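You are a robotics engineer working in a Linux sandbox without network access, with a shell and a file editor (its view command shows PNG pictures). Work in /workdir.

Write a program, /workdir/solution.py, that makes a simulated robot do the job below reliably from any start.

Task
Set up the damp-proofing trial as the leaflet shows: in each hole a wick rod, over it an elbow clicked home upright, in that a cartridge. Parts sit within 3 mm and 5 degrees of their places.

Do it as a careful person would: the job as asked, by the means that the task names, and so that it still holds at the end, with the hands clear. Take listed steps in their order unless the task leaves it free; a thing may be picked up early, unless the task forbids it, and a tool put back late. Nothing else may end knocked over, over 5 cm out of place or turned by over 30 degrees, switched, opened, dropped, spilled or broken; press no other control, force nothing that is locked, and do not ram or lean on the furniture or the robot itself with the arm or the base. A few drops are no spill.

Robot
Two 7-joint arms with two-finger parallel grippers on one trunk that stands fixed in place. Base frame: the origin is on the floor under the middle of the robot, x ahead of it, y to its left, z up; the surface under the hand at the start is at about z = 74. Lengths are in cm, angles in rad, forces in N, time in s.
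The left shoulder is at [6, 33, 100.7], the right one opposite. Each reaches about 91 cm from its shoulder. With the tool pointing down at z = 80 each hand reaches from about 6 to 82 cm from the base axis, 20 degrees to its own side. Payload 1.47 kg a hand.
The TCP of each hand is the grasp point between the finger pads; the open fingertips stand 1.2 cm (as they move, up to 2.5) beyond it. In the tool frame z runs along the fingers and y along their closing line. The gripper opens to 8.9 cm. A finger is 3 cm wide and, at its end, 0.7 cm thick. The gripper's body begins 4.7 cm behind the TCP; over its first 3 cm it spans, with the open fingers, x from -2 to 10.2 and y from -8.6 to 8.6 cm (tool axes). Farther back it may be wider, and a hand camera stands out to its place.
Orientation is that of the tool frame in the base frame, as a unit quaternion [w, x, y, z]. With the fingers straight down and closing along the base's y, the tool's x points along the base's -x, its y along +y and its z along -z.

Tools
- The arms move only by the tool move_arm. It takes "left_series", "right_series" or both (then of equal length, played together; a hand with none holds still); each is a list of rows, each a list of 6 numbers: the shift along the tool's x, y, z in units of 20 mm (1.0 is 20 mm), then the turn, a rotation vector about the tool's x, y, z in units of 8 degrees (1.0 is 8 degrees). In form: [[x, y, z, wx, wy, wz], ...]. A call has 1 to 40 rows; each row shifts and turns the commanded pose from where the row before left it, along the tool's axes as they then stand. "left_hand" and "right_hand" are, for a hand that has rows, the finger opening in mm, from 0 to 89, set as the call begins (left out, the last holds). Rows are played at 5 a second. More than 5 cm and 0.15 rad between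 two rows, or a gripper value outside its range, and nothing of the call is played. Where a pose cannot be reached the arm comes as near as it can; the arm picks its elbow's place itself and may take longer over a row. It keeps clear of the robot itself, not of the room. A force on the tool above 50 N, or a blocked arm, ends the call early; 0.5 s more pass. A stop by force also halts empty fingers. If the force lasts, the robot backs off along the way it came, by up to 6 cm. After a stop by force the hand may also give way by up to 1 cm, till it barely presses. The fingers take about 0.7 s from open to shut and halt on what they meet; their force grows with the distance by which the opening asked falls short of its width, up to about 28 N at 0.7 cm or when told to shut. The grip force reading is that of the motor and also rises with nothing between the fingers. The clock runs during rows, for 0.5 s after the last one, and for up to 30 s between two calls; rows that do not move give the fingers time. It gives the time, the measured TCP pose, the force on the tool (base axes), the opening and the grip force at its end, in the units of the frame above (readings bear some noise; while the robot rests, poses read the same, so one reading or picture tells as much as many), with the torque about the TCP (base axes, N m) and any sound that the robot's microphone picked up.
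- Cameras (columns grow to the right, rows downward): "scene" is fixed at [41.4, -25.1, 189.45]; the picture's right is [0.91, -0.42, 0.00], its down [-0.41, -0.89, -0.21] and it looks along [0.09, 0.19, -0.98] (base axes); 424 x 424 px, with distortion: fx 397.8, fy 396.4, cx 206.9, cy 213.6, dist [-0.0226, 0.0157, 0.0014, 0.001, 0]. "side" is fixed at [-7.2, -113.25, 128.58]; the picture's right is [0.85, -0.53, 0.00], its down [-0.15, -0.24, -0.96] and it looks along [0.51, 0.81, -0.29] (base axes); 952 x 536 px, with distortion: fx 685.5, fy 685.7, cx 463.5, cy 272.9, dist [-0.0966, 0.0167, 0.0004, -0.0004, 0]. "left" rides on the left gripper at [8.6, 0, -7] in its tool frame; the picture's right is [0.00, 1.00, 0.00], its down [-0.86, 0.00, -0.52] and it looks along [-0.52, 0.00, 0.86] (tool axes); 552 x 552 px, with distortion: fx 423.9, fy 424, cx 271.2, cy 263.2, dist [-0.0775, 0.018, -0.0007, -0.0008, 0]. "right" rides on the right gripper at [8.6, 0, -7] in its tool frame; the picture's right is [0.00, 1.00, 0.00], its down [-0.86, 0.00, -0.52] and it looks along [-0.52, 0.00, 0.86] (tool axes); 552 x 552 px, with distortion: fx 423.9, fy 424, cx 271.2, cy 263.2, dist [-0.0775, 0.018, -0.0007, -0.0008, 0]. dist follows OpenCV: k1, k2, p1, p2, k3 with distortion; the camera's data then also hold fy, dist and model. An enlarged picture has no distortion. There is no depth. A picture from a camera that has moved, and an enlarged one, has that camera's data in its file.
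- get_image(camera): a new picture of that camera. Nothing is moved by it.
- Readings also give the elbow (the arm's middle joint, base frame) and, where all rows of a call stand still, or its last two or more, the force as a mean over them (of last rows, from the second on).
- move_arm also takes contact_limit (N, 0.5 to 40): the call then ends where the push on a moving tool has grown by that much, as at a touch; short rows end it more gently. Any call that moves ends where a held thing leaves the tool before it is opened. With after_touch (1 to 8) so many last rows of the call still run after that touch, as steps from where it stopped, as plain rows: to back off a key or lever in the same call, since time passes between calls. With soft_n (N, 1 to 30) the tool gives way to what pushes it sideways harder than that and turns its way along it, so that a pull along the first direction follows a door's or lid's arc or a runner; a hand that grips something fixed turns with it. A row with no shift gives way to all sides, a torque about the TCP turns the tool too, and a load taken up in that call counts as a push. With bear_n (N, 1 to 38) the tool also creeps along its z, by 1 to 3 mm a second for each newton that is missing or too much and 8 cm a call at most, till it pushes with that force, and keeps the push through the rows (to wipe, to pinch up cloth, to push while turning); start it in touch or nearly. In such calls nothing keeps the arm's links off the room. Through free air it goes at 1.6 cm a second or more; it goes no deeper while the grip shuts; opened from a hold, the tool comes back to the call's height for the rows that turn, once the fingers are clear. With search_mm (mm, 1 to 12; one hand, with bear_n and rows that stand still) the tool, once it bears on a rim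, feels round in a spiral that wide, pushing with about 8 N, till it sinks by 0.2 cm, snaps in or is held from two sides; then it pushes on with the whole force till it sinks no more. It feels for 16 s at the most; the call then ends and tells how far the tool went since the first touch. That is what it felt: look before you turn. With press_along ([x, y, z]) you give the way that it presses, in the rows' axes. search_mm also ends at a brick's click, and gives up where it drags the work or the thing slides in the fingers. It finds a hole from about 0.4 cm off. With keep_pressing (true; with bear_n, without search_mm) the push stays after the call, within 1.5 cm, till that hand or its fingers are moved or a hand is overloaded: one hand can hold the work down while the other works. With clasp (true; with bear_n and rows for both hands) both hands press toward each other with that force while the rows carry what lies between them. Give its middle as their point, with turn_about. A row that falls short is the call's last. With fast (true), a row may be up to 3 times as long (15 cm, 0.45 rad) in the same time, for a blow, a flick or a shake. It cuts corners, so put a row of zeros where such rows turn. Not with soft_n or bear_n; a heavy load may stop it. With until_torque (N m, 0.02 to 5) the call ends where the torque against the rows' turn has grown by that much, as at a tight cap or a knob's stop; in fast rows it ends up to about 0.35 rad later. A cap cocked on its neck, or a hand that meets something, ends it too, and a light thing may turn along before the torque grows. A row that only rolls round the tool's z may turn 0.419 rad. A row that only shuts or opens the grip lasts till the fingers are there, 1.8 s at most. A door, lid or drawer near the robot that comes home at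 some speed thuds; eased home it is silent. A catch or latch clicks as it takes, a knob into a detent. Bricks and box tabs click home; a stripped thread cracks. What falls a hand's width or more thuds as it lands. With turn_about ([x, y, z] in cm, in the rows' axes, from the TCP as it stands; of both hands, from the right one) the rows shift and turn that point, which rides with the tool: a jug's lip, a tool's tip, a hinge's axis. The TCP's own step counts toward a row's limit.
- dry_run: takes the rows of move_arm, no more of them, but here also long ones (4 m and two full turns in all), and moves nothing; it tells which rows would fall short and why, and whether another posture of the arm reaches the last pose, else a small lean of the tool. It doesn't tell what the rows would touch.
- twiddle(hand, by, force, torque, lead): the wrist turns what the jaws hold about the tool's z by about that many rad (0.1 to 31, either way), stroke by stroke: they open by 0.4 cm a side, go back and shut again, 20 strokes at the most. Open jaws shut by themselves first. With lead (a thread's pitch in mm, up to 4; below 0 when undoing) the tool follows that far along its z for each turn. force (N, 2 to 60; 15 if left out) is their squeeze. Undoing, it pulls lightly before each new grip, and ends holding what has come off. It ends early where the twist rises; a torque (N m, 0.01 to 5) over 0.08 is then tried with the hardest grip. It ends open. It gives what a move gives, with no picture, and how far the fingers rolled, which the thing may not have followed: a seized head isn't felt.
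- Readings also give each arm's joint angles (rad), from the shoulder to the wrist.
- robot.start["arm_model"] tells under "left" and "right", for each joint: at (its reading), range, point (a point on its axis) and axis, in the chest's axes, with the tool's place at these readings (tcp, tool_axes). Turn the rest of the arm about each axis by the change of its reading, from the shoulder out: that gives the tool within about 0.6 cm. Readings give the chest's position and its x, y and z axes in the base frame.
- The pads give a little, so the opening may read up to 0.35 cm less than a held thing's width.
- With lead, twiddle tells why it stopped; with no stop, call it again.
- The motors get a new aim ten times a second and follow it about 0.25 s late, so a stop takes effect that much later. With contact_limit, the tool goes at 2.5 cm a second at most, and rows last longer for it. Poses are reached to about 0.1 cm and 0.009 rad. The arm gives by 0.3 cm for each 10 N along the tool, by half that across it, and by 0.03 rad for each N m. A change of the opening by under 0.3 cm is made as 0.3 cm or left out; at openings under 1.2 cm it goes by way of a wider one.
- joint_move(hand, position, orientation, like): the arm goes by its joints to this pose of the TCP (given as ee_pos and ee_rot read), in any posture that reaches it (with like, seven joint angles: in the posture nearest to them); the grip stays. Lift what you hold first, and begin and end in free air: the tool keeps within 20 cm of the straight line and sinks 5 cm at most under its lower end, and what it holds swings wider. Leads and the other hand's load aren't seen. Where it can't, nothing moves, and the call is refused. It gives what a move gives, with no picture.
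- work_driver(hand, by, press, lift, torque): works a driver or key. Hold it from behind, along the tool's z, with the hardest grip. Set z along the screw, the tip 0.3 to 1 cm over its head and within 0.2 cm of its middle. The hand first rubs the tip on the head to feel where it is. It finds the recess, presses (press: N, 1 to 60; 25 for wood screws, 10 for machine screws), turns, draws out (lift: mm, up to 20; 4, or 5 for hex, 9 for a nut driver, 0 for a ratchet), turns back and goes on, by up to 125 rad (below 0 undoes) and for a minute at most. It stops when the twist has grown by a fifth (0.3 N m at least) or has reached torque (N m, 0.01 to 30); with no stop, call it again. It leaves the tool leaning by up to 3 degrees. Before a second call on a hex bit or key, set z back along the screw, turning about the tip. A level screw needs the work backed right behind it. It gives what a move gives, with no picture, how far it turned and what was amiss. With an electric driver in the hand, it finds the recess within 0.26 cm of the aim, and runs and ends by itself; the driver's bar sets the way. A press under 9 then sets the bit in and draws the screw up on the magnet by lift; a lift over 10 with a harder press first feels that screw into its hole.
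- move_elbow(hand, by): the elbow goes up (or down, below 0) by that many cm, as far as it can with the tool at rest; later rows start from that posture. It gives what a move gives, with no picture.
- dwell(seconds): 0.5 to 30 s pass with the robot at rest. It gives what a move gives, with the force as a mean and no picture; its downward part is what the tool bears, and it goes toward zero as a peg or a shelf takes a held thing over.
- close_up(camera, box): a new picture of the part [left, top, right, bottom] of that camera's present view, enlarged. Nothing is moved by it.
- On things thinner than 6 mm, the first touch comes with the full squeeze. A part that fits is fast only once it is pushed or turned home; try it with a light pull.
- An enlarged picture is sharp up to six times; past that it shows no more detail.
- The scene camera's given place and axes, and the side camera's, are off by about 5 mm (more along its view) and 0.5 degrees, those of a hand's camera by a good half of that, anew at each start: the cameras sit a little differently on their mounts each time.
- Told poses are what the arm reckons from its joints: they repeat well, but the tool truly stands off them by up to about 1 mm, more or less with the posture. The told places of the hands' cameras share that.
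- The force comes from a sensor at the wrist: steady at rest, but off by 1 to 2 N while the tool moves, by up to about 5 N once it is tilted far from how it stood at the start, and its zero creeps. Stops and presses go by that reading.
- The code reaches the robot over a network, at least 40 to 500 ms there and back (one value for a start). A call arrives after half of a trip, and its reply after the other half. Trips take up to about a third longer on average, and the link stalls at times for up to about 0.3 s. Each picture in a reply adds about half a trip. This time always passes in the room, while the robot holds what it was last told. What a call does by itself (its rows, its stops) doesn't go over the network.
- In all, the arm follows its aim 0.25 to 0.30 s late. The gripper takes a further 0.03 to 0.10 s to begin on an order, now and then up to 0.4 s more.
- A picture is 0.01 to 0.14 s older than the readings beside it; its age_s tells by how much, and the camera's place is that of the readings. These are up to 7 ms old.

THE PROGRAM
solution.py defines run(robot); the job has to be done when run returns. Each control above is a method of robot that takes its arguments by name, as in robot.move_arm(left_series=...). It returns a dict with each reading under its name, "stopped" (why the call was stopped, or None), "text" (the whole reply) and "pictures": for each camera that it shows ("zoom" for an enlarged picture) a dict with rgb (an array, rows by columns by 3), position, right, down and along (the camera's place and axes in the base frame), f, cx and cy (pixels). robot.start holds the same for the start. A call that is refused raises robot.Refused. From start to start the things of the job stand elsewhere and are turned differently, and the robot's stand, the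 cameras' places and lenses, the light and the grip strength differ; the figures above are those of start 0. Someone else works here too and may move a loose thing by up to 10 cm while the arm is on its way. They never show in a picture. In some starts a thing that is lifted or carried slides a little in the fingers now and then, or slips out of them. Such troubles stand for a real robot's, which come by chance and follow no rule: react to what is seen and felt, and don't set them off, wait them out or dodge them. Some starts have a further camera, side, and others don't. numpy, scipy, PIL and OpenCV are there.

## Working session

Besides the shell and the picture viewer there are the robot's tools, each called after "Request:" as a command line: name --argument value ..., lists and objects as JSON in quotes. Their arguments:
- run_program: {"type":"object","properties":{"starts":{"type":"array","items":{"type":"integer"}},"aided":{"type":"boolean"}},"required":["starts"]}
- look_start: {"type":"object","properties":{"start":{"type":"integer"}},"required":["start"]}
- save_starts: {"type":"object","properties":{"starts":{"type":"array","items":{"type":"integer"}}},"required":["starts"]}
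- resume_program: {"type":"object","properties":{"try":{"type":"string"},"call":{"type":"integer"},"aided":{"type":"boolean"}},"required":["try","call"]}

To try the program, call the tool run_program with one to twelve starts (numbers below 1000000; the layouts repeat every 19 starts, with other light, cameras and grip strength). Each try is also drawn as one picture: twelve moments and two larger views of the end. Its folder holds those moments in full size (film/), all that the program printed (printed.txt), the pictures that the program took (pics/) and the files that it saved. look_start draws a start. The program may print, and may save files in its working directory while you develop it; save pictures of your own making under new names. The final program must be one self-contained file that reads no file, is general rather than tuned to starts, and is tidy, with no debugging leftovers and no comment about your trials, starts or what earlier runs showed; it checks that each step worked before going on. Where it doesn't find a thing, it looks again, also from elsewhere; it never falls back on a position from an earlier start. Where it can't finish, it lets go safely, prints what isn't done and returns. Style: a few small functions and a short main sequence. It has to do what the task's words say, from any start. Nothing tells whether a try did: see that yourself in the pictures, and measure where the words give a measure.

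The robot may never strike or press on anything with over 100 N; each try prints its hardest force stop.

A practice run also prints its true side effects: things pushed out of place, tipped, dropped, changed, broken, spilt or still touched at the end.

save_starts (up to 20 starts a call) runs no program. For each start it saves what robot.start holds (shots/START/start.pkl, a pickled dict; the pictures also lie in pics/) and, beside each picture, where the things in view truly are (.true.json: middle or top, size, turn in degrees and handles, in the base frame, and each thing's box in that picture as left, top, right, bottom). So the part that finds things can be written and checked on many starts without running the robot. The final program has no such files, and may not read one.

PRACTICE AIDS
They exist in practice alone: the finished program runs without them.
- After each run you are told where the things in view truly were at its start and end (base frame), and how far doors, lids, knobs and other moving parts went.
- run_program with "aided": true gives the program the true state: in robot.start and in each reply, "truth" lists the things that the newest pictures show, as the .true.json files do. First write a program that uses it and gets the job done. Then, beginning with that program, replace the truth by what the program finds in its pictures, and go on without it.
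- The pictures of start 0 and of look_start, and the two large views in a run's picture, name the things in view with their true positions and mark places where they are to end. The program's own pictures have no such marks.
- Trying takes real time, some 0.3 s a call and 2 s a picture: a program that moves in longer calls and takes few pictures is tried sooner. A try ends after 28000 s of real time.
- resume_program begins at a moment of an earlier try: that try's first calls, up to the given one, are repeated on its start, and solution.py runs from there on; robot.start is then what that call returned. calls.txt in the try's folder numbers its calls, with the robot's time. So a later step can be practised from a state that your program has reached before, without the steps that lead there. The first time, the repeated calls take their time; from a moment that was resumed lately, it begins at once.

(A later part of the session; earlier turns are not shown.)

```bash
cd /workdir && cat src/a_geom.py src/b_shapes.py src/c_view.py
```

```text
"""Damp-proofing trial: a wick rod, an elbow and a cartridge in each hole of the wall."""
import contextlib
import functools
import itertools

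import cv2
import numpy as np
from scipy.spatial.transform import Rotation


# ---------------------------------------------------------------- poses (4 x 4, cm, degrees)

def frame(position=(0, 0, 0), turn=None):
    pose = np.eye(4)
    pose[:3, 3] = position
    if turn is not None:
        pose[:3, :3] = turn
    return pose


def shift(x=0.0, y=0.0, z=0.0):
    return frame((x, y, z))


def spin(axis, degrees):
    return frame(turn=Rotation.from_euler(axis, degrees, degrees=True).as_matrix())


def twist(vector):
    """The pose made of a shift and a rotation vector."""
    return frame(vector[:3], cv2.Rodrigues(np.asarray(vector[3:], float))[0])


def inverse(pose):
    return frame(-pose[:3, :3].T @ pose[:3, 3], pose[:3, :3].T)


def place(pose, points):
    return np.asarray(points, float) @ pose[:3, :3].T + pose[:3, 3]


def turn_between(a, b):
    """Rotation vector, in base axes, that takes pose a's axes to pose b's."""
    return Rotation.from_matrix(b[:3, :3] @ a[:3, :3].T).as_rotvec()


def distance(a, b):
    return float(np.linalg.norm(a[:3, 3] - b[:3, 3]))


def angle(a, b):
    return float(np.degrees(np.linalg.norm(turn_between(a, b))))


def heading(vector):
    return float(np.degrees(np.arctan2(vector[1], vector[0])))


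def wrapped(degrees):
    return (degrees + 180) % 360 - 180


def raised(pose, by):
    return shift(z=by) @ pose


def hand_pose(position=(0, 0, 0), yaw=0.0, tilt=0.0):
    """Fingers down and tilted forward toward the yaw's direction; the camera trails behind."""
    return frame(position) @ spin("z", yaw) @ spin("y", 180 - tilt)


def between(a, b, step=3.0, roll=0.0):
    """Poses on the straight way from a to b; roll adds whole turns about the vertical."""
    turn = turn_between(a, b)
    total = np.linalg.norm(turn + (0, 0, 2 * np.pi * roll)) + 0.3 * abs(roll)
    count = int(np.ceil(max(1, distance(a, b) / step, total / 0.13)))
    way = []
    for part in np.arange(1, count + 1) / count:
        axes = spin("z", 360 * roll * part) @ twist(np.r_[0, 0, 0, turn * part]) @ a
        way.append(frame(a[:3, 3] + part * (b[:3, 3] - a[:3, 3]), axes[:3, :3]))
    return way


def rows_along(start, way):
    rows = []
    for before, after in zip([start] + way, way):
        step = inverse(before) @ after
        turn = Rotation.from_matrix(step[:3, :3]).as_rotvec(degrees=True)
        rows.append(np.r_[step[:3, 3] / 2, turn / 8].tolist())
    return rows


# ---------------------------------------------------------------- shapes

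class Solid:
    """A convex piece of a shape: its corners, and the box or cylinder that wraps them."""

    def __init__(self, pose, corners, half, radius, colour):
        self.pose, self.half, self.radius, self.colour = pose, np.array(half), radius, colour
        self.corners = place(pose, corners)

    def gap(self, points):
        """Distance of points from the solid, below zero inside it."""
        beyond = np.abs(place(inverse(self.pose), points)) - self.half
        across = np.hypot(*np.maximum(beyond[:, :2], 0).T) + np.minimum(beyond[:, :2].max(1), 0) - self.radius
        outside = np.hypot(np.maximum(across, 0), np.maximum(beyond[:, 2], 0))
        return outside + np.minimum(np.maximum(across, beyond[:, 2]), 0)

    def skin(self, step):
        """Points spread over the surface."""
        spans = [np.linspace(-h, h, int(np.ceil(2 * h / step)) + 1) for h in self.half]
        if self.radius:
            local = [(*(self.radius * way), z) for way in circle(8) for z in spans[2]]
        else:
            local = [p for p in itertools.product(*spans) if np.any(np.abs(p) >= self.half)]
        return place(self.pose, local)


def gaps(shape, pose, points):
    """Distance of each point from a shape."""
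    local = place(inverse(pose), points)
    return np.min([solid.gap(local) for solid in shape], 0)


def circle(count):
    turns = np.linspace(0, 2 * np.pi, count, endpoint=False)
    return np.c_[np.cos(turns), np.sin(turns)]


def box(xs, ys, zs, colour=None):
    spans = np.array([xs, ys, zs], float)
    half = np.abs(spans[:, 1] - spans[:, 0]) / 2
    return Solid(frame(spans.mean(1)), half * list(itertools.product((-1, 1), repeat=3)), half, 0, colour)


def drum(pose, profile, colour):
    """A turned solid about the pose's z; the profile lists heights with their radii."""
    low, high = profile[0][0], profile[-1][0]
    corners = [(*(radius * way), z - (low + high) / 2) for z, radius in profile for way in circle(40)]
    radius = max(radius for _, radius in profile)
    return Solid(pose @ shift(z=(low + high) / 2), corners, (0, 0, (high - low) / 2), radius, colour)


ALONG_X = spin("y", 90)
ROD = [drum(ALONG_X, [(-5.7, 0.46), (-5.52, 0.6), (5.52, 0.6), (5.7, 0.46)], "pale")]
ELBOW = [box((-1.355, 4.65), (-1.17, 1.17), (-1.16, 1.16), "blue"),
         drum(frame(), [(1.16, 1.36), (3.91, 1.36)], "blue"),
         drum(ALONG_X, [(4.65, 1.02), (5.78, 1.02), (5.93, 0.87)], "blue")]
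CARTRIDGE = [drum(frame(), [(3.3, 1.1), (4.28, 2.1), (14.24, 2.1), (14.47, 1.93)], "label"),
             drum(frame(), [(0, 0.72), (0.4, 1.03), (3.3, 1.03)], "red")]
REST = [box((-4, 4), (-11.5, 11.5), (0, 0.7), "wood"),
        box((-3.9, -2.9), (-11.5, 11.5), (0.7, 1.7), "wood"),
        box((2.9, 3.9), (-11.5, 11.5), (0.7, 1.7), "wood")]
RACK = [box((-16.5, 16.5), (-3, 3), (0, 2.8), "wood")]

TABLE_Z = 74.0
WALL = [box((0, 10.25), (-27.62, 27.62), (0, 14), "red")]
LEAFLET_STAND = [box((23, 50), (-25, 25), (0, 13)), box((26, 50), (-23, 23), (13, 24)), box((32, 50), (-23, 23), (24, 42))]
HOLES = [shift(0, y, 7) for y in (-20, -10, 0, 10, 20)]
MOUTHS = [[drum(hole @ shift(0.09, 0, 0.1) @ spin("y", 85.5), [(0, 1.09), (0.01, 1.09)], "dark")] for hole in HOLES]


def fingers(gap, layers):
    """Both fingers, from layers of half width, span outward from the pad and span back from the tip."""
    tip = fingertip(gap)
    return [box((-half, half), (side * (gap / 2 + inner), side * (gap / 2 + outer)), (tip - far, tip - near), "dark")
            for side in (-1, 1) for half, inner, outer, near, far in layers]


def fingertip(gap):
    """How far the fingertips stand beyond the TCP."""
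    return np.sqrt(5.5 ** 2 - (gap / 2 - 0.9) ** 2) - 3.11


PADS = [(1.405, -0.02, 0.165, 0.07, 4.1), (1.49, 0.165, 0.765, 0, 4.2), (0.95, 0.5, 1.27, 1.09, 4.2)]
LINKS = [(1.7, 0, 1.9, 3.5, 8), (1.7, 0, 3.5, 4.3, 8), (1.2, 0, 5.1, 5.2, 10)]
PALM = [box((-2.1, 2.1), (-5.5, 5.5), (-7.7, -4.7)), box((-2.7, 2.7), (-5.5, 5.5), (-10.3, -7.7)),
        box((-6.2, 4.2), (-6, 6), (-22, -10.3)), box((7.3, 10.5), (-1.6, 1.6), (-10, -5.9)),
        box((2, 9), (-1.2, 1.2), (-13.5, -8.8))]


@functools.lru_cache(None)
def hand_skin(gap):
    """Points all over the gripper at this opening."""
    return np.vstack([solid.skin(1.0) for solid in fingers(gap, PADS)]
                     + [solid.skin(2.2) for solid in fingers(gap, LINKS) + PALM])


# ---------------------------------------------------------------- pictures

def ramp(values, low, high):
    return np.clip((values - low) / (high - low), 0, 1)


def tones(rgb):
    """Red against green, blue against green, and lightness, all as logarithms."""
    logs = np.log(cv2.GaussianBlur(rgb.astype(np.float32), (0, 0), 0.9) + 8)
    return logs[..., 0] - logs[..., 1], logs[..., 2] - logs[..., 1], logs[..., 1]


def colour_cast(pictures):
    """How a camera tints things, judged by the teal table top."""
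    warm, cool, light = tones(np.vstack([picture["rgb"] for picture in pictures]))
    teal = (warm < np.percentile(warm, 15) + 0.06) & (cool < 0.22) & (light > 3.9)
    return np.median(warm[teal]) + 0.2, np.median(cool[teal]) - 0.02


def colour_maps(rgb, cast):
    """For each colour, how well every pixel has it."""
    warm, cool, light = tones(rgb)
    warm, cool = warm - cast[0], cool - cast[1]
    blue, red = ramp(cool, 0.14, 0.28), ramp(warm, 0.2, 0.32)
    teal = ramp(-warm, 0.06, 0.13) * (1 - blue)
    lit = light[(teal > 0.5) & (light > 3.7)]
    light = light - np.percentile(lit if lit.size > 3000 else light, 65)
    wood = ramp(-cool, 0.12, 0.22) * ramp(light, -0.6, -0.3) * (1 - red)
    grey = (1 - np.maximum(teal, blue)) * ramp(cool, -0.22, -0.12) * (1 - ramp(warm, 0.08, 0.16))
    return {"blue": blue, "red": red, "teal": teal, "wood": wood, "dark": -1.5 * light,
            "pale": grey * ramp(light, -0.3, 0.3), "label": np.maximum(grey * ramp(light, -0.6, -0.3), blue)}


def camera_pose(picture):
    return frame(picture["position"], np.transpose([picture["right"], picture["down"], picture["along"]]))


class View:
    """A picture without distortion, sorted by colour, with the place it was taken from."""

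    def __init__(self, picture, pose, cast):
        self.pose = pose
        self.lens = np.array([[picture["f"], 0, picture["cx"]],
                              [0, picture.get("fy", picture["f"]), picture["cy"]], [0, 0, 1]])
        rgb = cv2.undistort(picture["rgb"], self.lens, np.array(picture.get("dist", np.zeros(5)), float))
        self.rgb = cv2.GaussianBlur(rgb.astype(np.float32), (0, 0), 0.7)
        self.colours = colour_maps(rgb, cast)
        self.hidden, self.sizes, self.blockers = np.zeros(rgb.shape[:2], bool), None, None

    def project(self, points):
        local = place(inverse(self.pose), points) @ self.lens.T
        return local[..., :2] / np.maximum(local[..., 2:], 0.5)

    def spot(self, pixel, height):
        """Where the ray through a pixel meets a level plane."""
        ray = self.pose[:3, :3] @ np.linalg.solve(self.lens, (*pixel, 1))
        return self.pose[:3, 3] + ray * (height - self.pose[2, 3]) / min(ray[2], -0.05)

    def read(self, image, pixels, outside=0):
        """An image's values at an array of pixels."""
        pixels = np.asarray(pixels, np.float32)
        return cv2.remap(np.asarray(image, np.float32), pixels[..., 0], pixels[..., 1], cv2.INTER_LINEAR,
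                         borderValue=(outside,) * 3)

    def cover(self, shape, pose, grow=0):
        """The pixels that a shape covers."""
        mask = np.zeros(self.hidden.shape, np.uint8)
        for solid in shape:
            hull = cv2.convexHull(np.round(self.project(place(pose, solid.corners))).astype(np.int32))
            cv2.fillConvexPoly(mask, hull, 1)
            if grow:
                cv2.polylines(mask, [hull], True, 1, 2 * grow)
        return mask > 0

    def outline(self, solid, pose):
        """Points along a solid's outline, with their outward directions in the picture."""
        corners = place(pose, solid.corners)
        pixels = self.project(corners)
        order = cv2.convexHull(pixels.astype(np.float32), returnPoints=False)[:, 0]
        sides = pixels[np.roll(order, -1)] - pixels[order]
        lengths = np.linalg.norm(sides, axis=1) + 1e-6
        along = np.arange(1.5, lengths.sum(), max(3, lengths.sum() / 500))
        side = np.searchsorted(np.cumsum(lengths), along)
        rest = ((np.cumsum(lengths)[side] - along) / lengths[side])[:, None]
        points = rest * corners[order][side] + (1 - rest) * corners[np.roll(order, -1)][side]
        return points, sides[side][:, ::-1] * (1, -1) / lengths[side, None]

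    def edges(self, shape, pose, reach, hidden):
        """For the visible outline points: point, direction, distance to the picture's edge, its strength."""
        steps = np.arange(-reach - 2, reach + 2.1, 0.5)
        found = [np.zeros((0, 7))]
        for solid in shape:
            points, normals = self.outline(solid, pose)
            if not len(points):
                continue
            pixels = self.project(points)[:, None] + steps[:, None] * normals[:, None]
            covered = self.cover([other for other in shape if other is not solid], pose)
            seen = self.read(hidden, pixels, 1)[:, 2 * reach:2 * reach + 9].max(1) < 0.5
            seen &= self.read(covered, pixels)[:, 2 * reach + 7] < 0.5
            if self.blockers:
                rays = points + np.linspace(0.03, 0.6, 20)[:, None, None] * (self.pose[:3, 3] - points)
                seen &= gaps(*self.blockers, rays.reshape(-1, 3)).reshape(20, -1).min(0) > 0.04
            colour, rgb = self.read(self.colours[solid.colour], pixels), self.read(self.rgb, pixels)
            drop = np.clip(colour[:, :-8] - colour[:, 8:], 0, 1) * (self.read(hidden, pixels, 1)[:, 4:-4] < 0.5)
            slope = np.linalg.norm(rgb[:, 5:-3] - rgb[:, 3:-5], axis=2)
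            score = drop * slope * np.exp(-(steps[4:-4] / reach) ** 2)
            best = score.argmax(1)
            near = (np.abs(np.arange(score.shape[1]) - best[:, None]) <= 3) * slope ** 3 + 1e-9
            strength = drop[np.arange(len(best)), best] * ramp(slope[np.arange(len(best)), best], 2, 8)
            found.append(np.c_[points, normals, near @ steps[4:-4] / near.sum(1), strength][seen])
        return np.split(np.vstack(found), [3, 5, 6], axis=1)


def fit(shapes, pose, views, freedom, pivot=None, reaches=(10, 6, 4, 3, 3)):
    """Move shapes until their outlines lie on the pictures' edges; gives the pose and the share that does.

    The freedom tells how far they may shift along and turn about the pivot's axes. Views come with hidden pixels.
    """
    pivot = frame(pose[:3, 3]) if pivot is None else pivot
    scale, moved, share = np.r_[freedom[:3], np.radians(freedom[3:])], np.zeros(6), 0.0
    for reach in reaches:
        now = pivot @ twist(moved * scale) @ inverse(pivot) @ pose
        rows = []
        for (view, hidden), shape in itertools.product(views, shapes):
            points, normals, offsets, strengths = view.edges(shape, now, reach, hidden)
            local = place(inverse(view.pose), points)
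            pull = np.c_[normals, -np.sum(normals * local[:, :2], 1) / local[:, 2]] * view.lens[0, 0] / local[:, 2:]
            pull = pull @ view.pose[:3, :3].T @ pivot[:3, :3]
            rows.append(np.c_[pull, np.cross(place(inverse(pivot), points), pull), offsets, strengths])
        rows = np.vstack(rows)
        if len(rows) < 10:
            return pose, 0.0
        slopes, offsets, strengths = rows[:, :6] * scale, rows[:, 6], rows[:, 7]
        step = np.zeros(6)
        for width in np.geomspace(reach, reach / 4, 6):
            weighted = slopes.T * strengths / (1 + ((offsets - slopes @ step) / width) ** 2) ** 2 / reach
            step = np.linalg.solve(weighted @ slopes + np.eye(6), weighted @ offsets - moved)
        moved += step
        share = float(np.mean((np.abs(offsets - slopes @ step) < 2) & (strengths > 0.25)))
    return pivot @ twist(moved * scale) @ inverse(pivot) @ pose, share
```

```bash
cd /workdir && cat src/d_kinds.py src/e_bench.py src/f_arm.py
```

```text
# ---------------------------------------------------------------- the kinds of things

class Kind:
    """What is known beforehand about one kind of thing."""

    def __init__(self, name, shape, girth, postures, count=len(HOLES)):
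        self.name, self.shape, self.girth, self.count = name, shape, girth, count
        self.colour = shape[0].colour
        self.corners = np.vstack([solid.corners[::max(1, len(solid.corners) // 16)] for solid in shape])
        self.skin = np.vstack([solid.skin(1.0) for solid in shape])
        self.middle = (self.skin.min(0) + self.skin.max(0)) / 2
        self.size = np.ptp(self.skin, axis=0).max()
        self.restings = [shift(z=TABLE_Z) @ spin("z", yaw) @ posture for posture, yaws in postures for yaw in yaws]


class Part(Kind):
    """A kind of thing that goes into the wall: where it sits, from where it comes and how it may be held."""

    def __init__(self, name, shape, girth, postures, seat, way_in, turns, force, slack, pusher, grips):
        super().__init__(name, shape, girth, postures)
        self.seat, self.way_in, self.grips = seat, np.array(way_in, float), grips
        self.force, self.slack, self.pusher = force, slack, pusher
        self.turns = [spin("z", yaw) for yaw in turns]


class Grip:
    """A point between the fingertips, laid on a point of the part; across is its place along their width."""

    def __init__(self, width, point, tilt, across=0.0, yaw=0.0, cost=0.0, final=True):
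        self.width, self.cost, self.final = width, cost, final
        self.pose = hand_pose(point, yaw, tilt) @ shift(across, 0, -fingertip(width))


HALF_TURN, FULL_TURN = range(0, 180, 6), range(0, 360, 15)
rack = Kind("rack", RACK, 1.8, [(frame(), HALF_TURN)], 1)
rest = Kind("wick rest", REST, 1.0, [(frame(), HALF_TURN)], 1)
rod = Part(
    "wick rod", ROD, 0.4, [(shift(z=0.6), HALF_TURN), (shift(z=2.0), HALF_TURN)],
    seat=shift(2.92), way_in=(9.6, 0, 0), turns=(0, 180), force=10, slack=0.5,
    pusher=Grip(0, (-5.7, 0, -0.8), 4, 1.49),
    grips=[Grip(1.2, (x, 0, z), tilt, 1.49, cost=abs(tilt - 12) / 30 + z + abs(x - 0.9) / 4)
           for x in (0.9, -0.5, -2.5) for z in (-0.75, -0.4) for tilt in (12, 4, 24)])
elbow = Part(
    "elbow", ELBOW, 0.8, [(shift(z=1.175), FULL_TURN), (shift(z=1.2) @ spin("x", 87), FULL_TURN),
                          (shift(z=1.2) @ spin("x", -87), FULL_TURN), (shift(z=1.3) @ spin("y", -90), FULL_TURN)],
    seat=shift(-4.65), way_in=(5.0, 0, 0), turns=(0,), force=34, slack=0.7,
    pusher=Grip(0, (-1.35, 0, 0), 8, 1.49),
    grips=[Grip(2.35, (4.1, 0, -0.7), 4, 1.49)]
    + [Grip(2.7, (0, 0, 1.7), 0, yaw=yaw, cost=1, final=False) for yaw in range(0, 360, 30)]
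    + [Grip(2.7, (0, 0, 2.5), tilt, yaw=yaw, cost=2, final=False) for yaw in (-90, 90) for tilt in (-45, 45)]
    + [Grip(2.35, (2.0, 0, 0.2), tilt, yaw=yaw, cost=2, final=False) for yaw, tilt in ((0, -45), (180, 45))])
cartridge = Part(
    "cartridge", CARTRIDGE, 1.5, [(frame(), [0]), (shift(z=2.1) @ ALONG_X, FULL_TURN)],
    seat=shift(-4.65, 0, 1.2), way_in=(0, 0, -4.0), turns=FULL_TURN, force=34, slack=1.5,
    pusher=Grip(0, (0, 0, 14.5), 0),
    grips=[Grip(4.2, (np.sin(np.radians(tilt)), 0, height - np.cos(np.radians(tilt))), tilt, cost=abs(tilt) / 60 + cost)
           for height, cost, tilts in ((11.7, 0, (0, 15, -15, 30, -33, 45, 60)), (9.0, 0.1, (45, 60)), (12.9, 0.6, (15, -15)))
           for tilt in tilts])


# ---------------------------------------------------------------- what stands on the table

ON_TABLE = (1, 1, 0.02, 0.05, 0.05, 8)


class Thing:
    def __init__(self, kind, pose, seen_from=np.inf):
        self.kind, self.pose, self.seen_from = kind, pose, seen_from
        self.hole, self.setbacks = None, 0

    def middle(self):
        return place(self.pose, self.kind.middle)


def overhead(views, colour, height):
    """A map of a colour on a level plane: one cell for each square centimetre of GROUND."""
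    points = np.dstack([GROUND, np.full(GROUND.shape[:2], height)])
    return sum(view.read(view.colours[colour] * ~view.hidden, view.project(points)) for view in views)


GROUND = np.dstack(np.meshgrid(np.arange(0, 121.0), np.arange(-100, 101.0), indexing="ij"))


def find_wall(views):
    """The pose of the middle of the wall's front foot, or None."""
    votes = np.minimum(*[np.clip(overhead(views, "red", z) - overhead(views, "teal", z), -1, 1)
                         for z in (TABLE_Z + 1, TABLE_Z + 13.5)])
    guesses = []
    for yaw in range(-45, 46, 3):
        stamp = np.zeros((61, 61), np.float32)
        footprint = place(spin("z", yaw), WALL[0].corners - (5, 0, 0))[:, 1::-1]
        cv2.fillConvexPoly(stamp, cv2.convexHull(np.round(0.96 * footprint + 30).astype(np.int32)), 1)
        score = cv2.filter2D(votes, -1, stamp / stamp.sum(), borderType=cv2.BORDER_CONSTANT)
        guesses.append((score.max(), *GROUND[np.unravel_index(score.argmax(), score.shape)], yaw))
    score, x, y, yaw = max(guesses)
    pose, share = fit([WALL], shift(x, y, TABLE_Z) @ spin("z", yaw) @ shift(-5), [(view, view.hidden) for view in views],
                      (3, 3, 0.01, 0.01, 0.01, 5), reaches=(20, 12, 8, 5, 3))
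    return pose if score > 0.5 and share > 0.3 else None


def find_table(views):
    """The outline of the table top."""
    teal = cv2.morphologyEx((overhead(views, "teal", TABLE_Z) > 0.7).astype(np.uint8), cv2.MORPH_OPEN, np.ones((5, 5)))
    count, labels, stats, middles = cv2.connectedComponentsWithStats(teal)
    ours = [n for n in range(1, count) if stats[n, cv2.CC_STAT_AREA] > 60 and abs(middles[n, 0] - 100) < 60]
    return cv2.convexHull(GROUND[np.isin(labels, ours)].astype(np.float32))


class Bench:
    """The wall, the table and every thing on it, kept up to date from pictures."""

    def __init__(self, wall, table):
        self.wall, self.table, self.things = wall, table, []

    def all(self, kind):
        return [thing for thing in self.things if thing.kind is kind]

    def loose(self, kind):
        return [thing for thing in self.all(kind) if thing.hole is None]

    def inland(self, point):
        """How far a point lies from the table's edge."""
        return cv2.pointPolygonTest(self.table, (float(point[0]), float(point[1])), True)

    def room(self, poses, skin, ignore=()):
        """The least distance, up to 3 cm, between a moving skin and the wall or the things."""
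        points, least = np.vstack([place(pose, skin) for pose in poses]), 3.0
        standing = [(thing.kind.shape, thing.pose) for thing in self.things if thing not in ignore]
        for shape, pose in [(WALL, self.wall), (LEAFLET_STAND, self.wall)] + standing:
            corners = place(pose, np.vstack([solid.corners for solid in shape]))
            near = points[np.all((points > corners.min(0) - least) & (points < corners.max(0) + least), 1)]
            if len(near):
                least = min(least, gaps(shape, pose, near).min())
        return min(least, 2 * (points[:, 2].min() - TABLE_Z))

    def hiding(self, view, kind, pose, itself=None):
        """The pixels where something else stands in front of a thing."""
        eye, hidden = view.pose[:3, 3], view.hidden.copy()
        away = np.linalg.norm(place(pose, kind.middle) - eye)
        for other in self.things:
            nearer = np.linalg.norm(other.middle() - eye) < away or kind.colour == "wood"
            if other is not itself and other.kind.colour != "wood" and nearer:
                hidden |= view.cover(other.kind.shape, other.pose, 3)
        sight = eye + np.linspace(0.3, 0.93, 15)[:, None, None] * (place(pose, kind.corners) - eye)
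        if gaps(WALL, self.wall, sight.reshape(-1, 3)).min() < -0.3:
            hidden |= view.cover(WALL, self.wall, 4)
        return hidden

    def examine(self, view, kind, pose, freedom=ON_TABLE, itself=None):
        """Fit a thing to a picture: its pose, how well that matches, and how much of it shows."""
        hidden = self.hiding(view, kind, pose, itself)
        shown = view.read(~hidden, view.project(place(pose, kind.corners))[None]).mean()
        if shown < 0.2:
            return pose, 0.0, shown
        if kind is cartridge and pose[2, 2] > 0.9:
            freedom = (*freedom[:5], 0.01)
        pose, share = fit([kind.shape], pose, [(view, hidden)], freedom, frame(place(pose, kind.middle)))
        area = view.cover(kind.shape[:1], pose) & ~hidden
        colour = view.colours[kind.colour]
        if kind.colour == "wood":
            colour, share = np.maximum(colour, view.colours["pale"]) - view.colours["teal"], 1.5 * share
        return pose, min(share, colour[area].mean() if area.any() else 0), shown

    def observe(self, views):
        """Follow the known things in pictures, forget those that are gone and add new ones."""
        for kind, view in itertools.product((rack, rest, cartridge, elbow, rod), views):
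            for thing in self.loose(kind):
                self.follow(view, thing)
            self.discover(view, kind)

    def follow(self, view, thing):
        pose, match, shown = self.examine(view, thing.kind, thing.pose, itself=thing)
        away = np.linalg.norm(thing.middle() - view.pose[:3, 3]) / max(shown, 0.1) ** 2
        if match > 0.6 and (away < 1.2 * thing.seen_from or shown > 0.9 and distance(pose, thing.pose) > 0.8):
            thing.pose, thing.seen_from = pose, away
        if shown > 0.6 and (match < 0.4 or not self.possible(thing.kind, thing.pose)):
            self.things.remove(thing)

    def discover(self, view, kind):
        """Try to explain each patch of a kind's colour that no known thing accounts for."""
        known = view.hidden | view.cover(LEAFLET_STAND, self.wall, 3)
        for thing in self.things:
            if thing.kind.colour != "wood" or kind.colour == "wood":
                known |= view.cover(thing.kind.shape, thing.pose, 3)
        colour = view.colours[kind.colour]
        evidence = (colour - view.colours["teal"] if kind.colour == "wood" else 2 * colour - 1) * ~known
        girth = cv2.distanceTransform((evidence > 0.2).astype(np.uint8), cv2.DIST_L2, 3) * self.pixel_size(view)
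        for _ in range(12):
            if girth.max() < kind.girth:
                break
            seed = np.array(np.unravel_index(girth.argmax(), girth.shape)[::-1])
            thing = self.identify(view, kind, seed, evidence)
            if thing:
                self.things.append(thing)
                explained = view.cover(kind.shape, thing.pose, 3)
                evidence[explained], girth[explained] = 0, 0
            cv2.circle(girth, tuple(map(int, seed)), int(max(2.0, 2 * kind.girth) / self.pixel_size(view)[seed[1], seed[0]]), 0, -1)

    def pixel_size(self, view):
        """The width of each pixel on the table, in cm; nothing where it does not show the table."""
        if view.sizes is None:
            rows, columns = np.indices(view.hidden.shape)
            fall = np.dstack([columns, rows, np.ones_like(rows)]) @ (view.pose[:3, :3] @ np.linalg.inv(view.lens))[2]
            sizes = (view.pose[2, 3] - TABLE_Z) / np.maximum(-fall, 0.05) / view.lens[0, 0]
            points = [(*corner, z) for corner in self.table[:, 0] for z in (TABLE_Z, TABLE_Z + 10)]
            over_table = view.cover([Solid(frame(), points, (0, 0, 0), 0, None)], frame())
            view.sizes = (sizes * (sizes < 0.2) * over_table).astype(np.float32)
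        return view.sizes

    def identify(self, view, kind, seed, evidence):
        """The thing that best explains the patch round a pixel, if any does."""
        best = (0.62, None)
        for pose in [pose for pose in guess_poses(view, kind, seed, evidence) if self.possible(kind, pose)][:4]:
            pose, match, shown = self.examine(view, kind, pose)
            if match > best[0] and shown > (0.3 if kind is cartridge else 0.55) and self.possible(kind, pose):
                away = np.linalg.norm(place(pose, kind.middle) - view.pose[:3, 3]) / shown ** 2
                best = (match + 0.05, Thing(kind, pose, away))
        return best[1]

    def possible(self, kind, pose):
        """Whether a thing could rest like this."""
        middle, skin = place(pose, kind.middle), place(pose, kind.skin)
        if self.inland(middle) < -1 or gaps(WALL + LEAFLET_STAND, self.wall, skin).min() < -1:
            return False
        if kind is rod and self.all(rest):
            on_rest = any(gaps(REST, thing.pose, [middle * (1, 1, 0) + (0, 0, TABLE_Z)]).min() < 0.5 for thing in self.all(rest))
            return on_rest == (middle[2] > TABLE_Z + 1.3)
        return True


def guess_poses(view, kind, seed, evidence):
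    """Resting poses of a thing that cover a pixel, those that agree best with the evidence first."""
    away = np.linalg.norm(view.spot(seed, TABLE_Z + kind.middle[2]) - view.pose[:3, 3])
    scale = 44 * away / (kind.size * view.lens[0, 0])
    lens = np.float32([[scale, 0, 64 - scale * seed[0]], [0, scale, 64 - scale * seed[1]]])
    window = cv2.warpAffine(cv2.GaussianBlur(evidence, (0, 0), 0.4 / scale), lens, (129, 129))
    guesses = []
    for resting in kind.restings:
        middle, pixel = place(resting, kind.middle), seed
        for _ in range(2):
            pose, stamp = frame(view.spot(pixel, middle[2]) - middle) @ resting, np.zeros((65, 65), np.float32)
            for solid in kind.shape:
                corners = 8 * (scale * (view.project(place(pose, solid.corners)) - pixel) + 32)
                cv2.fillConvexPoly(stamp, cv2.convexHull(corners.astype(np.int32)), 1, shift=3)
            score = cv2.matchTemplate(window, stamp, cv2.TM_CCORR) - 1e4 * (1 - stamp[::-1, ::-1])
            pixel = seed + (np.array(cv2.minMaxLoc(score)[3]) - 32) / scale
        guesses.append((-score.max(), frame(view.spot(pixel, middle[2]) - middle) @ resting))
    return [pose for _, pose in sorted(guesses, key=lambda guess: guess[0])]


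# ---------------------------------------------------------------- the arms

MAX_STRETCH = 63.5
TOUCH = "as much as was asked"


class Kinematics:
    """One arm's joints, to find out where it reaches and in which posture."""

    SWIVELS = np.array([-1.1, -0.8, -0.5, -0.25, 0.0, 0.3, 0.6])

    def __init__(self, start, name):
        model = start["arm_model"][name]
        chest = frame(start["chest position"], np.transpose(start["chest axes"]))
        self.rest, self.limits = np.array(model["at"]), np.array(model["range"])
        self.axes = np.array(model["axis"]) @ chest[:3, :3].T
        self.points = place(chest, model["point"])
        self.tool = chest @ frame(model["tcp"], np.transpose(model["tool_axes"]))
        self.side = 1 if name == "left" else -1

    def forward(self, joints):
        """Tool places, axes and Jacobians for a batch of joint angles."""
        vectors = (joints - self.rest)[:, :, None] * self.axes
        turns = Rotation.from_rotvec(vectors.reshape(-1, 3)).as_matrix().reshape(-1, 7, 3, 3)
        turn, offset = np.tile(np.eye(3), (len(joints), 1, 1)), np.zeros((len(joints), 3))
        axes, points = np.zeros_like(vectors), np.zeros_like(vectors)
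        for j in range(7):
            axes[:, j], points[:, j] = turn @ self.axes[j], turn @ self.points[j] + offset
            turn = turn @ turns[:, j]
            offset = points[:, j] - turn @ self.points[j]
        tcp = turn @ self.tool[:3, 3] + offset
        jacobian = np.concatenate([np.cross(axes, tcp[:, None] - points), 30 * axes], 2)
        return tcp, turn @ self.tool[:3, :3], jacobian.transpose(0, 2, 1)

    def stretch(self, pose):
        """Distance from the shoulder to the wrist; the straight arm spans 64.9 cm."""
        hub = place(pose, (0, 0, -24.7)) - self.points[0]
        along = hub @ pose[:3, 2]
        return float(np.hypot(along, np.linalg.norm(hub - along * pose[:3, 2]) - 7.6))

    def posture(self, pose):
        """Comfortable joint angles for a pose, or None."""
        if self.stretch(pose) > MAX_STRETCH:
            return None
        bearing = np.radians(heading(place(pose, (0, 0, -20)) - self.points[0]))
        joints = np.tile([0, -0.2, 0, 1.7, 0, 1.4, 0.0], (len(self.SWIVELS), 1))
        joints[:, 2] = self.SWIVELS
        joints[:, 0] = -self.side * bearing - self.SWIVELS
        _, turn, jacobian = self.forward(joints)
        roll_axis = jacobian[:, 3:, 6] / 30
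        joints[:, 6] = np.arctan2(np.sum(np.cross(turn[:, :, 0], pose[:3, 0]) * roll_axis, 1),
                                  turn[:, :, 0] @ pose[:3, 0])
        for _ in range(25):
            tcp, turn, jacobian = self.forward(joints)
            off = Rotation.from_matrix(pose[:3, :3] @ turn.transpose(0, 2, 1)).as_rotvec()
            error = np.c_[pose[:3, 3] - tcp, 30 * off]
            if np.abs(error).max() < 0.02:
                break
            jacobian[:, :, 2] = 0
            damped = jacobian @ jacobian.transpose(0, 2, 1) + 2 * np.eye(6)
            change = (jacobian.transpose(0, 2, 1) @ np.linalg.solve(damped, error[:, :, None]))[:, :, 0]
            joints += change / np.maximum(1, np.abs(change).max(1, keepdims=True) / 0.5)
        joints[:, 6] = (joints[:, 6] + np.pi) % (2 * np.pi) - np.pi
        room = np.minimum(joints - self.limits[:, 0], self.limits[:, 1] - joints)
        cost = np.abs(self.SWIVELS + 0.2) + 4 * np.maximum(0, 0.4 - room.min(1))
        cost[(np.abs(error).max(1) > 0.1) | (room[:, :6].min(1) < 0.08)] = np.inf
        return np.clip(joints[cost.argmin()], *self.limits.T) if np.isfinite(cost.min()) else None

    def bearing(self, pose):
        return heading(pose[:3, 3] - self.points[0])

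    def winding(self, pose):
        """The hand's turn about the vertical, from 0 to 360 degrees between the ends of the last joint's range."""
        return (heading(pose[:3, 1]) - 90 - self.bearing(pose)) % 360

    def strain(self, pose):
        """How awkward a pose is; infinite if it is of no use."""
        lean, stretch = np.degrees(np.arccos(np.clip(-pose[2, 2], -1, 1))), self.stretch(pose)
        if lean > 63 or abs(pose[2, 1]) > 0.12 or stretch > MAX_STRETCH:
            return np.inf
        return lean / 60 + max(0, stretch - 55) / 6 + max(0, abs(self.winding(pose) - 180) - 140) / 60

    def within_reach(self, pose):
        """The pose, drawn toward the shoulder if it lies too far out."""
        back = (self.points[0] - pose[:3, 3]) * (1, 1, 0)
        for _ in range(40):
            if self.stretch(pose) > MAX_STRETCH - 0.5:
                pose = frame(back / np.linalg.norm(back)) @ pose
        return pose

    def whole_turns(self, start, goal, last_joint=None):
        """The whole turns about the vertical that keep the last joint in its range between two poses."""
        begin = self.winding(start)
        if last_joint is not None:
            begin += 360 * round((180 + self.side * np.degrees(last_joint) - begin) / 360)
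        ends = [end for end in self.winding(goal) + np.array([-360, 0, 360]) if abs(end - 180) < 186]
        needed = min(ends, key=lambda end: abs(end - begin)) - begin + self.bearing(goal) - self.bearing(start)
        return round((needed - np.degrees(turn_between(start, goal)[2])) / 360)


class Setback(Exception):
    """A step went wrong and has to be taken again."""


def insist(stop, touch_allowed=False):
    """Take a move that ended early as a setback."""
    if stop and not (touch_allowed and TOUCH in stop):
        raise Setback(stop)


class Arm(Kinematics):
    """One arm with its gripper and its camera."""

    def __init__(self, robot, name):
        super().__init__(robot.start, name)
        self.robot, self.name, self.reply = robot, name, robot.start
        self.cast, self.mount, self.camera_error, self.wall, self.snapped = (0, 0), frame(), frame(), None, False
        self.aim, self.rest_pose = self.pose, hand_pose((24, 50 * self.side, 112), 90 * self.side)

    def read(self, what):
        return np.array(self.reply[f"{self.name}_{what}"], float)

    @property
    def pose(self):
        return frame(self.read("ee_pos"), Rotation.from_quat(np.roll(self.read("ee_rot"), -1)).as_matrix())

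    @property
    def gap(self):
        return float(self.read("finger_gap"))

    @property
    def skin(self):
        return hand_skin(round(max(self.gap, 0), 1))

    @property
    def resting(self):
        return distance(self.pose, self.rest_pose) < 3

    def follow(self, way, **options):
        """Move along poses; tells why the move ended early, if it did."""
        for first in range(0, len(way), 40):
            start, piece = self.aim, way[first:first + 40]
            self.reply = self.robot.move_arm(**{f"{self.name}_series": rows_along(start, piece)}, **options)
            self.snapped |= "snap" in self.reply["text"]
            stop = self.reply["stopped"] or ("out of reach" if "out of reach" in self.reply["text"] else None)
            self.aim = self.pose if stop else piece[-1]
            if stop and TOUCH in stop:
                line = [pose for a, b in zip([start] + piece, piece) for pose in between(a, b, 0.04)]
                self.aim = min([start] + line, key=functools.partial(distance, self.pose))
            if stop:
                return stop
        return None

    def go(self, pose, step=2.0, **options):
        return self.follow(between(self.aim, pose, step), **options)

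    def slide(self, by, step=2.0, **options):
        return self.go(frame(by) @ self.aim, step, **options)

    def settle(self, pose):
        """Go to a pose in free air, and take out any clear miss."""
        if distance(self.aim, pose) > 0.02 or angle(self.aim, pose) > 0.1:
            insist(self.go(pose, 1.0))
        if distance(self.pose, pose) > 0.13 or angle(self.pose, pose) > 0.55:
            self.aim = self.pose
            insist(self.go(pose, 1.0))

    def jaws(self, opening):
        self.follow([self.aim] * 3, **{f"{self.name}_hand": 10 * opening})

    def can_follow(self, way):
        coarse = way[::-1][::-(-len(way) // 40)][::-1]
        reply = self.robot.dry_run(**{f"{self.name}_series": rows_along(self.aim, coarse)})
        return "would fall short" not in reply["text"]

    def swing_to(self, pose):
        """Go by the joints to a pose in free air, in a comfortable posture."""
        joints = self.posture(pose)
        orientation = np.roll(Rotation.from_matrix(pose[:3, :3]).as_quat(), 1)
        like = {} if joints is None else {"like": joints.tolist()}
        try:
            self.reply = self.robot.joint_move(hand=self.name, position=pose[:3, 3].tolist(),
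                                               orientation=orientation.tolist(), **like)
        except self.robot.Refused as refusal:
            raise Setback(str(refusal)) from refusal
        self.aim = self.pose if self.reply["stopped"] else pose
        insist(self.reply["stopped"])

    def photograph(self):
        return self.robot.get_image(camera=self.name)["pictures"][self.name]

    def view(self, picture, pose, gap):
        view = View(picture, camera_pose(picture) @ self.camera_error, self.cast)
        view.hidden = view.cover(fingers(gap, PADS + LINKS[:2]), pose, 3)
        return view

    def look(self):
        return self.view(self.photograph(), self.pose, self.gap)

    def calibrate(self, shots):
        """Find the camera's tint, and its true place from where the open fingers show in its pictures."""
        picture, pose, gap = shots[0]
        self.cast = colour_cast([shot[0] for shot in shots])
        mount = self.mount = inverse(pose) @ camera_pose(picture)
        view = View({**picture, "rgb": np.max([shot[0]["rgb"] for shot in shots], 0)}, mount, self.cast)
        view.hidden[-70:] = True
        moved, share = fit([fingers(gap, PADS)], frame(), [(view, view.hidden)], (0.2, 0.2, 0.4, 0.17, 0.17, 0.17),
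                           mount, reaches=(30, 20, 12, 8, 5, 3, 3))
        if share > 0.5:
            self.camera_error = inverse(moved @ mount) @ mount
```

```bash
cd /workdir && cat src/g_plan.py src/h_moves.py
```

```text
# ---------------------------------------------------------------- planning

HOVER, LIFT = 7.0, 2.5


def back_off(pose, by):
    return pose @ shift(z=-by)


def routes(bench, arm, start, goal, skin, ignore=(), last_joint=None):
    """Clear ways between two poses, the low and straight ones first."""
    turns = arm.whole_turns(start, goal, last_joint)
    tight = min(1.0, bench.room([start, goal], skin, ignore) - 0.1)
    middle = (start[:3, 3] + goal[:3, 3]) / 2
    detours = (None, middle - (12, 0, 0), (start[0, 3], goal[1, 3]), (goal[0, 3], start[1, 3]))
    for rise, detour in itertools.product((0, 2.5, 5, 8, 12, 16, 20, 24), detours):
        height = max(start[2, 3], goal[2, 3]) + rise
        first, last = [arm.within_reach(raised(pose, height - pose[2, 3])) for pose in (start, goal)]
        across = between(first, last, roll=turns)
        if detour is not None:
            bend = np.interp(np.linspace(0, 1, len(across) + 1)[1:], (0, 0.5, 1), (0, 1, 0))
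            aside = np.r_[detour[:2] - (first[:2, 3] + last[:2, 3]) / 2, 0]
            across = [frame(aside * part) @ pose for part, pose in zip(bend, across)]
            across = [pose for a, b in zip([first] + across, across) for pose in between(a, b)]
        ends = between(start, first, 2.0), between(last, goal, 2.0)
        if (max(map(arm.stretch, across)) < MAX_STRETCH and bench.room(across, skin, ignore) > 1.0
                and bench.room(ends[0] + ends[1], skin, ignore) > tight):
            yield ends[0] + [first] + across + [last] + ends[1]


class Stance:
    """The hand at one end of a move; turn tells which way round it holds a part that looks the same both ways."""

    def __init__(self, bench, arm, grip, turn, pose, passes, ignore):
        self.bench, self.arm, self.grip, self.turn, self.pose = bench, arm, grip, turn, pose
        self.passes, self.ignore, self.cost, self.winding = passes, ignore, arm.strain(pose), arm.winding(pose)
        self.misses = 0

    def opening(self):
        """How wide the fingers have room to open; None if the hand has no room or reach."""
        poses, width = self.passes(), self.grip.width
        if max(map(self.arm.stretch, poses)) > MAX_STRETCH + 0.5:
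            return None
        shut = self.bench.room([self.pose], hand_skin(width), self.ignore)
        for opening, margin in ((width + 2.0, min(0.55, shut - 0.05)), (width + 1.0, 0.25)):
            if shut > 0.25 and self.bench.room(poses, hand_skin(round(opening, 1)), self.ignore) > margin:
                return opening if self.arm.posture(self.pose) is not None else None
        return None


class Goal:
    """Where a part is to go: into a hole, given as its pose, or onto the table."""

    def __init__(self, bench, kind, pose, hole=None):
        self.bench, self.kind, self.pose, self.hole = bench, kind, pose, hole
        self.way_in = np.array([0, 0, -LIFT]) if hole is None else bench.wall[:3, :3] @ kind.way_in
        self.direction = self.way_in / np.linalg.norm(self.way_in)

    def ready(self, hand):
        """The hand's pose just before the part goes in."""
        return frame(-self.way_in) @ hand

    def deepest(self, hand):
        """The hand's pose with the part home, or as far in as the fingers may go."""
        if self.hole is None or self.kind is not rod:
            return hand
        tips = place(inverse(self.bench.wall) @ hand, hand_skin(1.2))
        return frame(-self.direction * max(0, tips[tips[:, 2] < 14.5, 0].max() + 0.5)) @ hand

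    def passes(self, hand):
        end = self.deepest(hand)
        poses = between(self.ready(hand), end) + [self.ready(hand), back_off(end, 4)]
        return poses + ([frame(-self.direction * by) @ end for by in (7, 10, 13)] if self.kind is rod else [])

    def stances(self, arm, grip, ignore):
        ignore = ignore + [thing for thing in self.bench.things if self.hole is not None and thing.hole == self.hole]
        hands = [self.pose @ turn @ grip.pose for turn in self.kind.turns]
        stances = [Stance(self.bench, arm, grip, turn, self.deepest(hand), functools.partial(self.passes, hand), ignore)
                   for turn, hand in zip(self.kind.turns, hands)]
        return [stance for stance in stances if np.isfinite(stance.cost)]


class Move:
    """One arm's way of taking a thing to a goal."""

    def __init__(self, thing, goal, pick, drop, cost):
        self.thing, self.goal, self.pick, self.drop, self.cost = thing, goal, pick, drop, cost
        self.bench, self.arm, self.grip, self.kind = pick.bench, pick.arm, pick.grip, thing.kind
        self.held = inverse(self.grip.pose)

    def skin(self):
        """The hand's skin together with that of the part it holds."""
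        return np.vstack([hand_skin(self.grip.width), place(self.held, self.kind.skin)])

    def target(self):
        """The part's last pose, as this arm reckons."""
        as_gauged = frame() if self.goal.hole is None or self.arm.wall is None else self.arm.wall @ inverse(self.bench.wall)
        return as_gauged @ self.goal.pose @ self.drop.turn

    def hand(self):
        """The hand's pose with the part at its goal."""
        return self.target() @ inverse(self.held)

    def in_hand(self):
        return -0.4 < self.arm.gap - self.grip.width < 0.3

    def works(self):
        if self.pick.misses > 1 or self.pick.opening is None or self.drop.opening is None:
            return False
        start, end = raised(self.pick.pose, LIFT), self.goal.ready(self.hand())
        way = next(routes(self.bench, self.arm, start, end, self.skin(), self.drop.ignore), None)
        self.pick.misses += way is None
        return way is not None


def approach(pose):
    return [back_off(pose, by) for by in (0, 1.5, 3, 5, HOVER)]


def picks_of(bench, arms, thing):
    """The ways to take hold of a thing, by arm and grip."""
    picks = {}
    for arm, grip in itertools.product(arms, thing.kind.grips):
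        hands = [thing.pose @ turn @ grip.pose for turn in thing.kind.turns]
        stances = [Stance(bench, arm, grip, turn, hand, functools.partial(approach, hand), [thing])
                   for turn, hand in zip(thing.kind.turns, hands)]
        picks[arm, grip] = [stance for stance in stances if np.isfinite(stance.cost)]
    return picks


def best_move(picks, goal, favourite=None):
    """The easiest move that works, given the picks of each thing."""
    moves = []
    for thing in picks:
        for (arm, grip), stances in picks[thing].items():
            if stances and (grip.final or goal.hole is None):
                base = grip.cost + distance(thing.pose, goal.pose) / 80 + thing.setbacks + 0.3 * (arm is not favourite)
                moves += [Move(thing, goal, pick, drop, base + pick.cost + drop.cost + abs(pick.winding - drop.winding) / 300)
                          for drop in goal.stances(arm, grip, [thing]) for pick in stances]
    return next((move for move in sorted(moves, key=lambda move: move.cost) if move.works()), None)


def in_the_way(bench, point):
    """Whether something tall here would hinder the hands at the rods and the holes."""
    x, y, _ = place(inverse(bench.wall), point)
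    return x < 0 and abs(y) < 30


def free_spots(bench, thing, near, keep_off):
    """Places on the table, well apart, where a thing has room to stand; the handiest first."""
    column = np.array([(0, 0, z) for z in (2, 5, 9, 13)], float) + (0, 0, TABLE_Z)
    others = [other for other in bench.things if other is not thing]
    rated = []
    for x, y in itertools.product(np.arange(-24, 20, 2.0), np.arange(-60, 61, 2.0)):
        spot = place(bench.wall, (x, y, 0)) * (1, 1, 0)
        behind = x > -6 and abs(y) < 34
        if behind or bench.inland(spot) < 6 or keep_off and in_the_way(bench, spot):
            continue
        if keep_off and any(other.kind in (rod, elbow) and other.hole is None
                            and np.linalg.norm(other.middle()[:2] - spot[:2]) < 16 for other in others):
            continue
        room = min([gaps(other.kind.shape, other.pose, column + spot).min() for other in others
                    if np.linalg.norm(other.middle()[:2] - spot[:2]) < other.kind.size / 2 + 10] + [9.0])
        if room > 4:
            rated.append((np.linalg.norm(spot[:2] - near[:2]) - 4 * room - 2 * min(bench.inland(spot), 12), spot))
    spots = []
    for _, spot in sorted(rated, key=lambda pair: pair[0]):
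        if all(np.linalg.norm(spot - other) > 5 for other in spots):
            spots.append(spot)
    upright = frame(turn=bench.wall[:3, :3]) @ thing.kind.restings[0]
    return [frame(spot - upright[:3, :3] @ thing.kind.middle * (1, 1, 0)) @ upright for spot in spots]


def move_aside(bench, arms, thing, onward=None):
    """A move to a free spot: out of the way, or to where the thing can be taken on to a further goal."""
    picks, home = {thing: picks_of(bench, arms, thing)}, thing.pose
    if not any(stance.opening for stances in picks[thing].values() for stance in stances):
        return None
    near = thing.middle() if onward is None else place(onward.pose, (-12, 0, 0)) * 0.6 + thing.middle() * 0.4
    for spot in free_spots(bench, thing, near, keep_off=onward is None)[:25]:
        move = best_move(picks, Goal(bench, thing.kind, spot))
        if move and onward is not None:
            thing.pose = spot
            move = best_move({thing: picks_of(bench, arms, thing)}, onward) and move
            thing.pose = home
        if move:
            return move
    return None


def hemmed_in(bench, thing):
    """Whether a thing stands so near the wall that the parts on it would bar the way to it."""
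    x, y, _ = place(inverse(bench.wall), thing.middle())
    return x > -12 and abs(y) < 29 and thing.setbacks < 4


def moves_toward(bench, arms, goal, favourite):
    """Moves that put a part into a hole or prepare for that, the most urgent first; None for each that fails."""
    for thing in sorted(bench.loose(cartridge), key=lambda thing: thing.pose[1, 3]):
        if goal.kind is not cartridge and in_the_way(bench, thing.middle()) and thing.setbacks < 4:
            yield move_aside(bench, arms, thing)
    things = sorted(bench.loose(goal.kind), key=lambda thing: distance(thing.pose, goal.pose) + 80 * thing.setbacks)
    for group in ([thing for thing in things if hemmed_in(bench, thing) and goal.kind is not rod], things):
        yield best_move({thing: picks_of(bench, arms, thing) for thing in group}, goal, favourite)
        for thing in group:
            yield move_aside(bench, arms, thing, goal)


# ---------------------------------------------------------------- getting about and looking

FIRST_LOOKS = {"left": [((33, 45, 111), 0, -11), ((33, 16, 111), 0, -11), ((50, 35, 108), -20, -10)],
               "right": [((33, -42, 111), 0, -11), ((33, -13, 111), 0, -11), ((58, -25, 108), 0, -5)]}
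FURTHER_LOOKS = [(16, -16), (16, 16), (14, -42), (14, 42), (-14, -45), (-14, -15), (-14, 15), (-14, 45),
                 (16, 0), (-5, -30), (-5, 0), (-5, 30), (35, -45), (35, 45)]
PARTS = (rod, elbow, cartridge)


def aloft(bench, arm, pose, skin):
    """The pose, raised until the hand may swing over everything."""
    top = max([TABLE_Z + 14.5] + [place(thing.pose, thing.kind.skin)[:, 2].max() for thing in bench.things])
    return arm.within_reach(raised(pose, max(0, top + 6 - place(pose, skin)[:, 2].min())))


def clear_way(bench, arm, goal, skin, ignore=()):
    ways = routes(bench, arm, arm.aim, goal, skin, ignore, arm.read("joint angles")[6])
    return next(filter(arm.can_follow, itertools.islice(ways, 5)), None)


def travel(bench, arm, goal, skin=None, ignore=()):
    """Go along a clear way to a pose."""
    way = clear_way(bench, arm, goal, arm.skin if skin is None else skin, ignore)
    insist(arm.follow(way) if way else "no clear way")


def fly(bench, arm, goal, skin=None, ignore=()):
    """Go up, and then by the joints to above a pose."""
    skin = arm.skin if skin is None else skin
    top = aloft(bench, arm, arm.aim, skin)
    if distance(arm.aim, top) > 0.5:
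        way = clear_way(bench, arm, top, skin, ignore)
        insist(arm.follow(way) if way else arm.go(top, contact_limit=12))
    arm.swing_to(aloft(bench, arm, goal, skin))


def make_room(bench, arms, worker=None):
    """Take every arm but the working one to its rest."""
    for arm in arms:
        if arm is not worker and not arm.resting:
            fly(bench, arm, arm.rest_pose)


def survey(arms):
    """Look over the table with both hands; gives what stands there."""
    views = []
    for arm, other in zip(arms, arms[::-1]):
        other.swing_to(other.rest_pose)
        shots = []
        for look in FIRST_LOOKS[arm.name]:
            arm.swing_to(hand_pose(*look))
            shots.append((arm.photograph(), arm.pose, arm.gap))
        arm.calibrate(shots)
        views += [arm.view(*shot) for shot in shots]
    wall = find_wall(views)
    if wall is None:
        raise Setback("the wall was not found")
    bench = Bench(wall, find_table(views))
    bench.observe(views)
    return bench


def viewpoint(bench, arms, point):
    """The arm and the pose that give the best view of a point on the table."""
    best = (np.inf, None, None)
    for arm, yaw, tilt in itertools.product(arms, range(0, 360, 30), (-30, -15, 0, 15)):
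        camera = hand_pose((0, 0, 0), yaw, tilt) @ arm.mount
        pose = hand_pose(point - camera[:3, 3] + camera[:3, 2] * 36 / camera[2, 2], yaw, tilt)
        pose = aloft(bench, arm, pose, hand_skin(8.9))
        x, y, z = place(inverse(pose @ arm.mount), point)
        sight = np.linspace(place(pose, arm.mount[:3, 3]), point, 30)
        cost = (arm.strain(pose) / 4 + 4 * (x ** 2 + y ** 2) / z ** 2 + z / 30 + 0.1 * arm.resting
                + max(0, 1 - gaps(WALL, bench.wall, sight).min()) + 9 * (bench.room([pose], hand_skin(8.9)) < 3))
        best = min(best, (cost, arm, pose), key=lambda option: option[0])
    return best[1:]


def take_stock(bench, arms, near=None, thorough=False):
    """Look from further places for as long as a part is missing, first near where it was."""
    points = [place(bench.wall, (x, y, 3)) for x, y in FURTHER_LOOKS]
    if near is not None:
        points = sorted(points + [np.r_[near[:2], TABLE_Z + 3]], key=lambda point: np.linalg.norm(point[:2] - near[:2]))
    for point in points:
        if not thorough and all(len(bench.all(kind)) >= kind.count for kind in PARTS):
            return
        arm, pose = viewpoint(bench, arms, point)
        with contextlib.suppress(Setback):
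            make_room(bench, arms, arm)
            fly(bench, arm, pose)
            arm.jaws(8.9)
            bench.observe([arm.look()])


def gauge_wall(bench, arms, arm):
    """Measure the holes from close by, so that they are known the way this arm reckons."""
    views = []
    make_room(bench, arms, arm)
    for y in (-15 * arm.side, 0, 15 * arm.side):
        pose = arm.within_reach(bench.wall @ hand_pose((-8, y, 13), 0, 15))
        with contextlib.suppress(Setback):
            if not views:
                fly(bench, arm, pose)
                arm.jaws(8.9)
            travel(bench, arm, pose)
            views.append(arm.look())
    for view, thing in itertools.product(views, bench.things):
        if place(inverse(bench.wall), thing.middle())[0] < 3:
            view.hidden |= view.cover(thing.kind.shape, thing.pose, 4)
    wall, share = fit([WALL] + MOUTHS, bench.wall, [(view, view.hidden) for view in views],
                      (0.3, 0.3, 0.2, 0.1, 0.1, 0.6)) if views else (None, 0)
    arm.wall = wall if share > 0.3 else bench.wall
```

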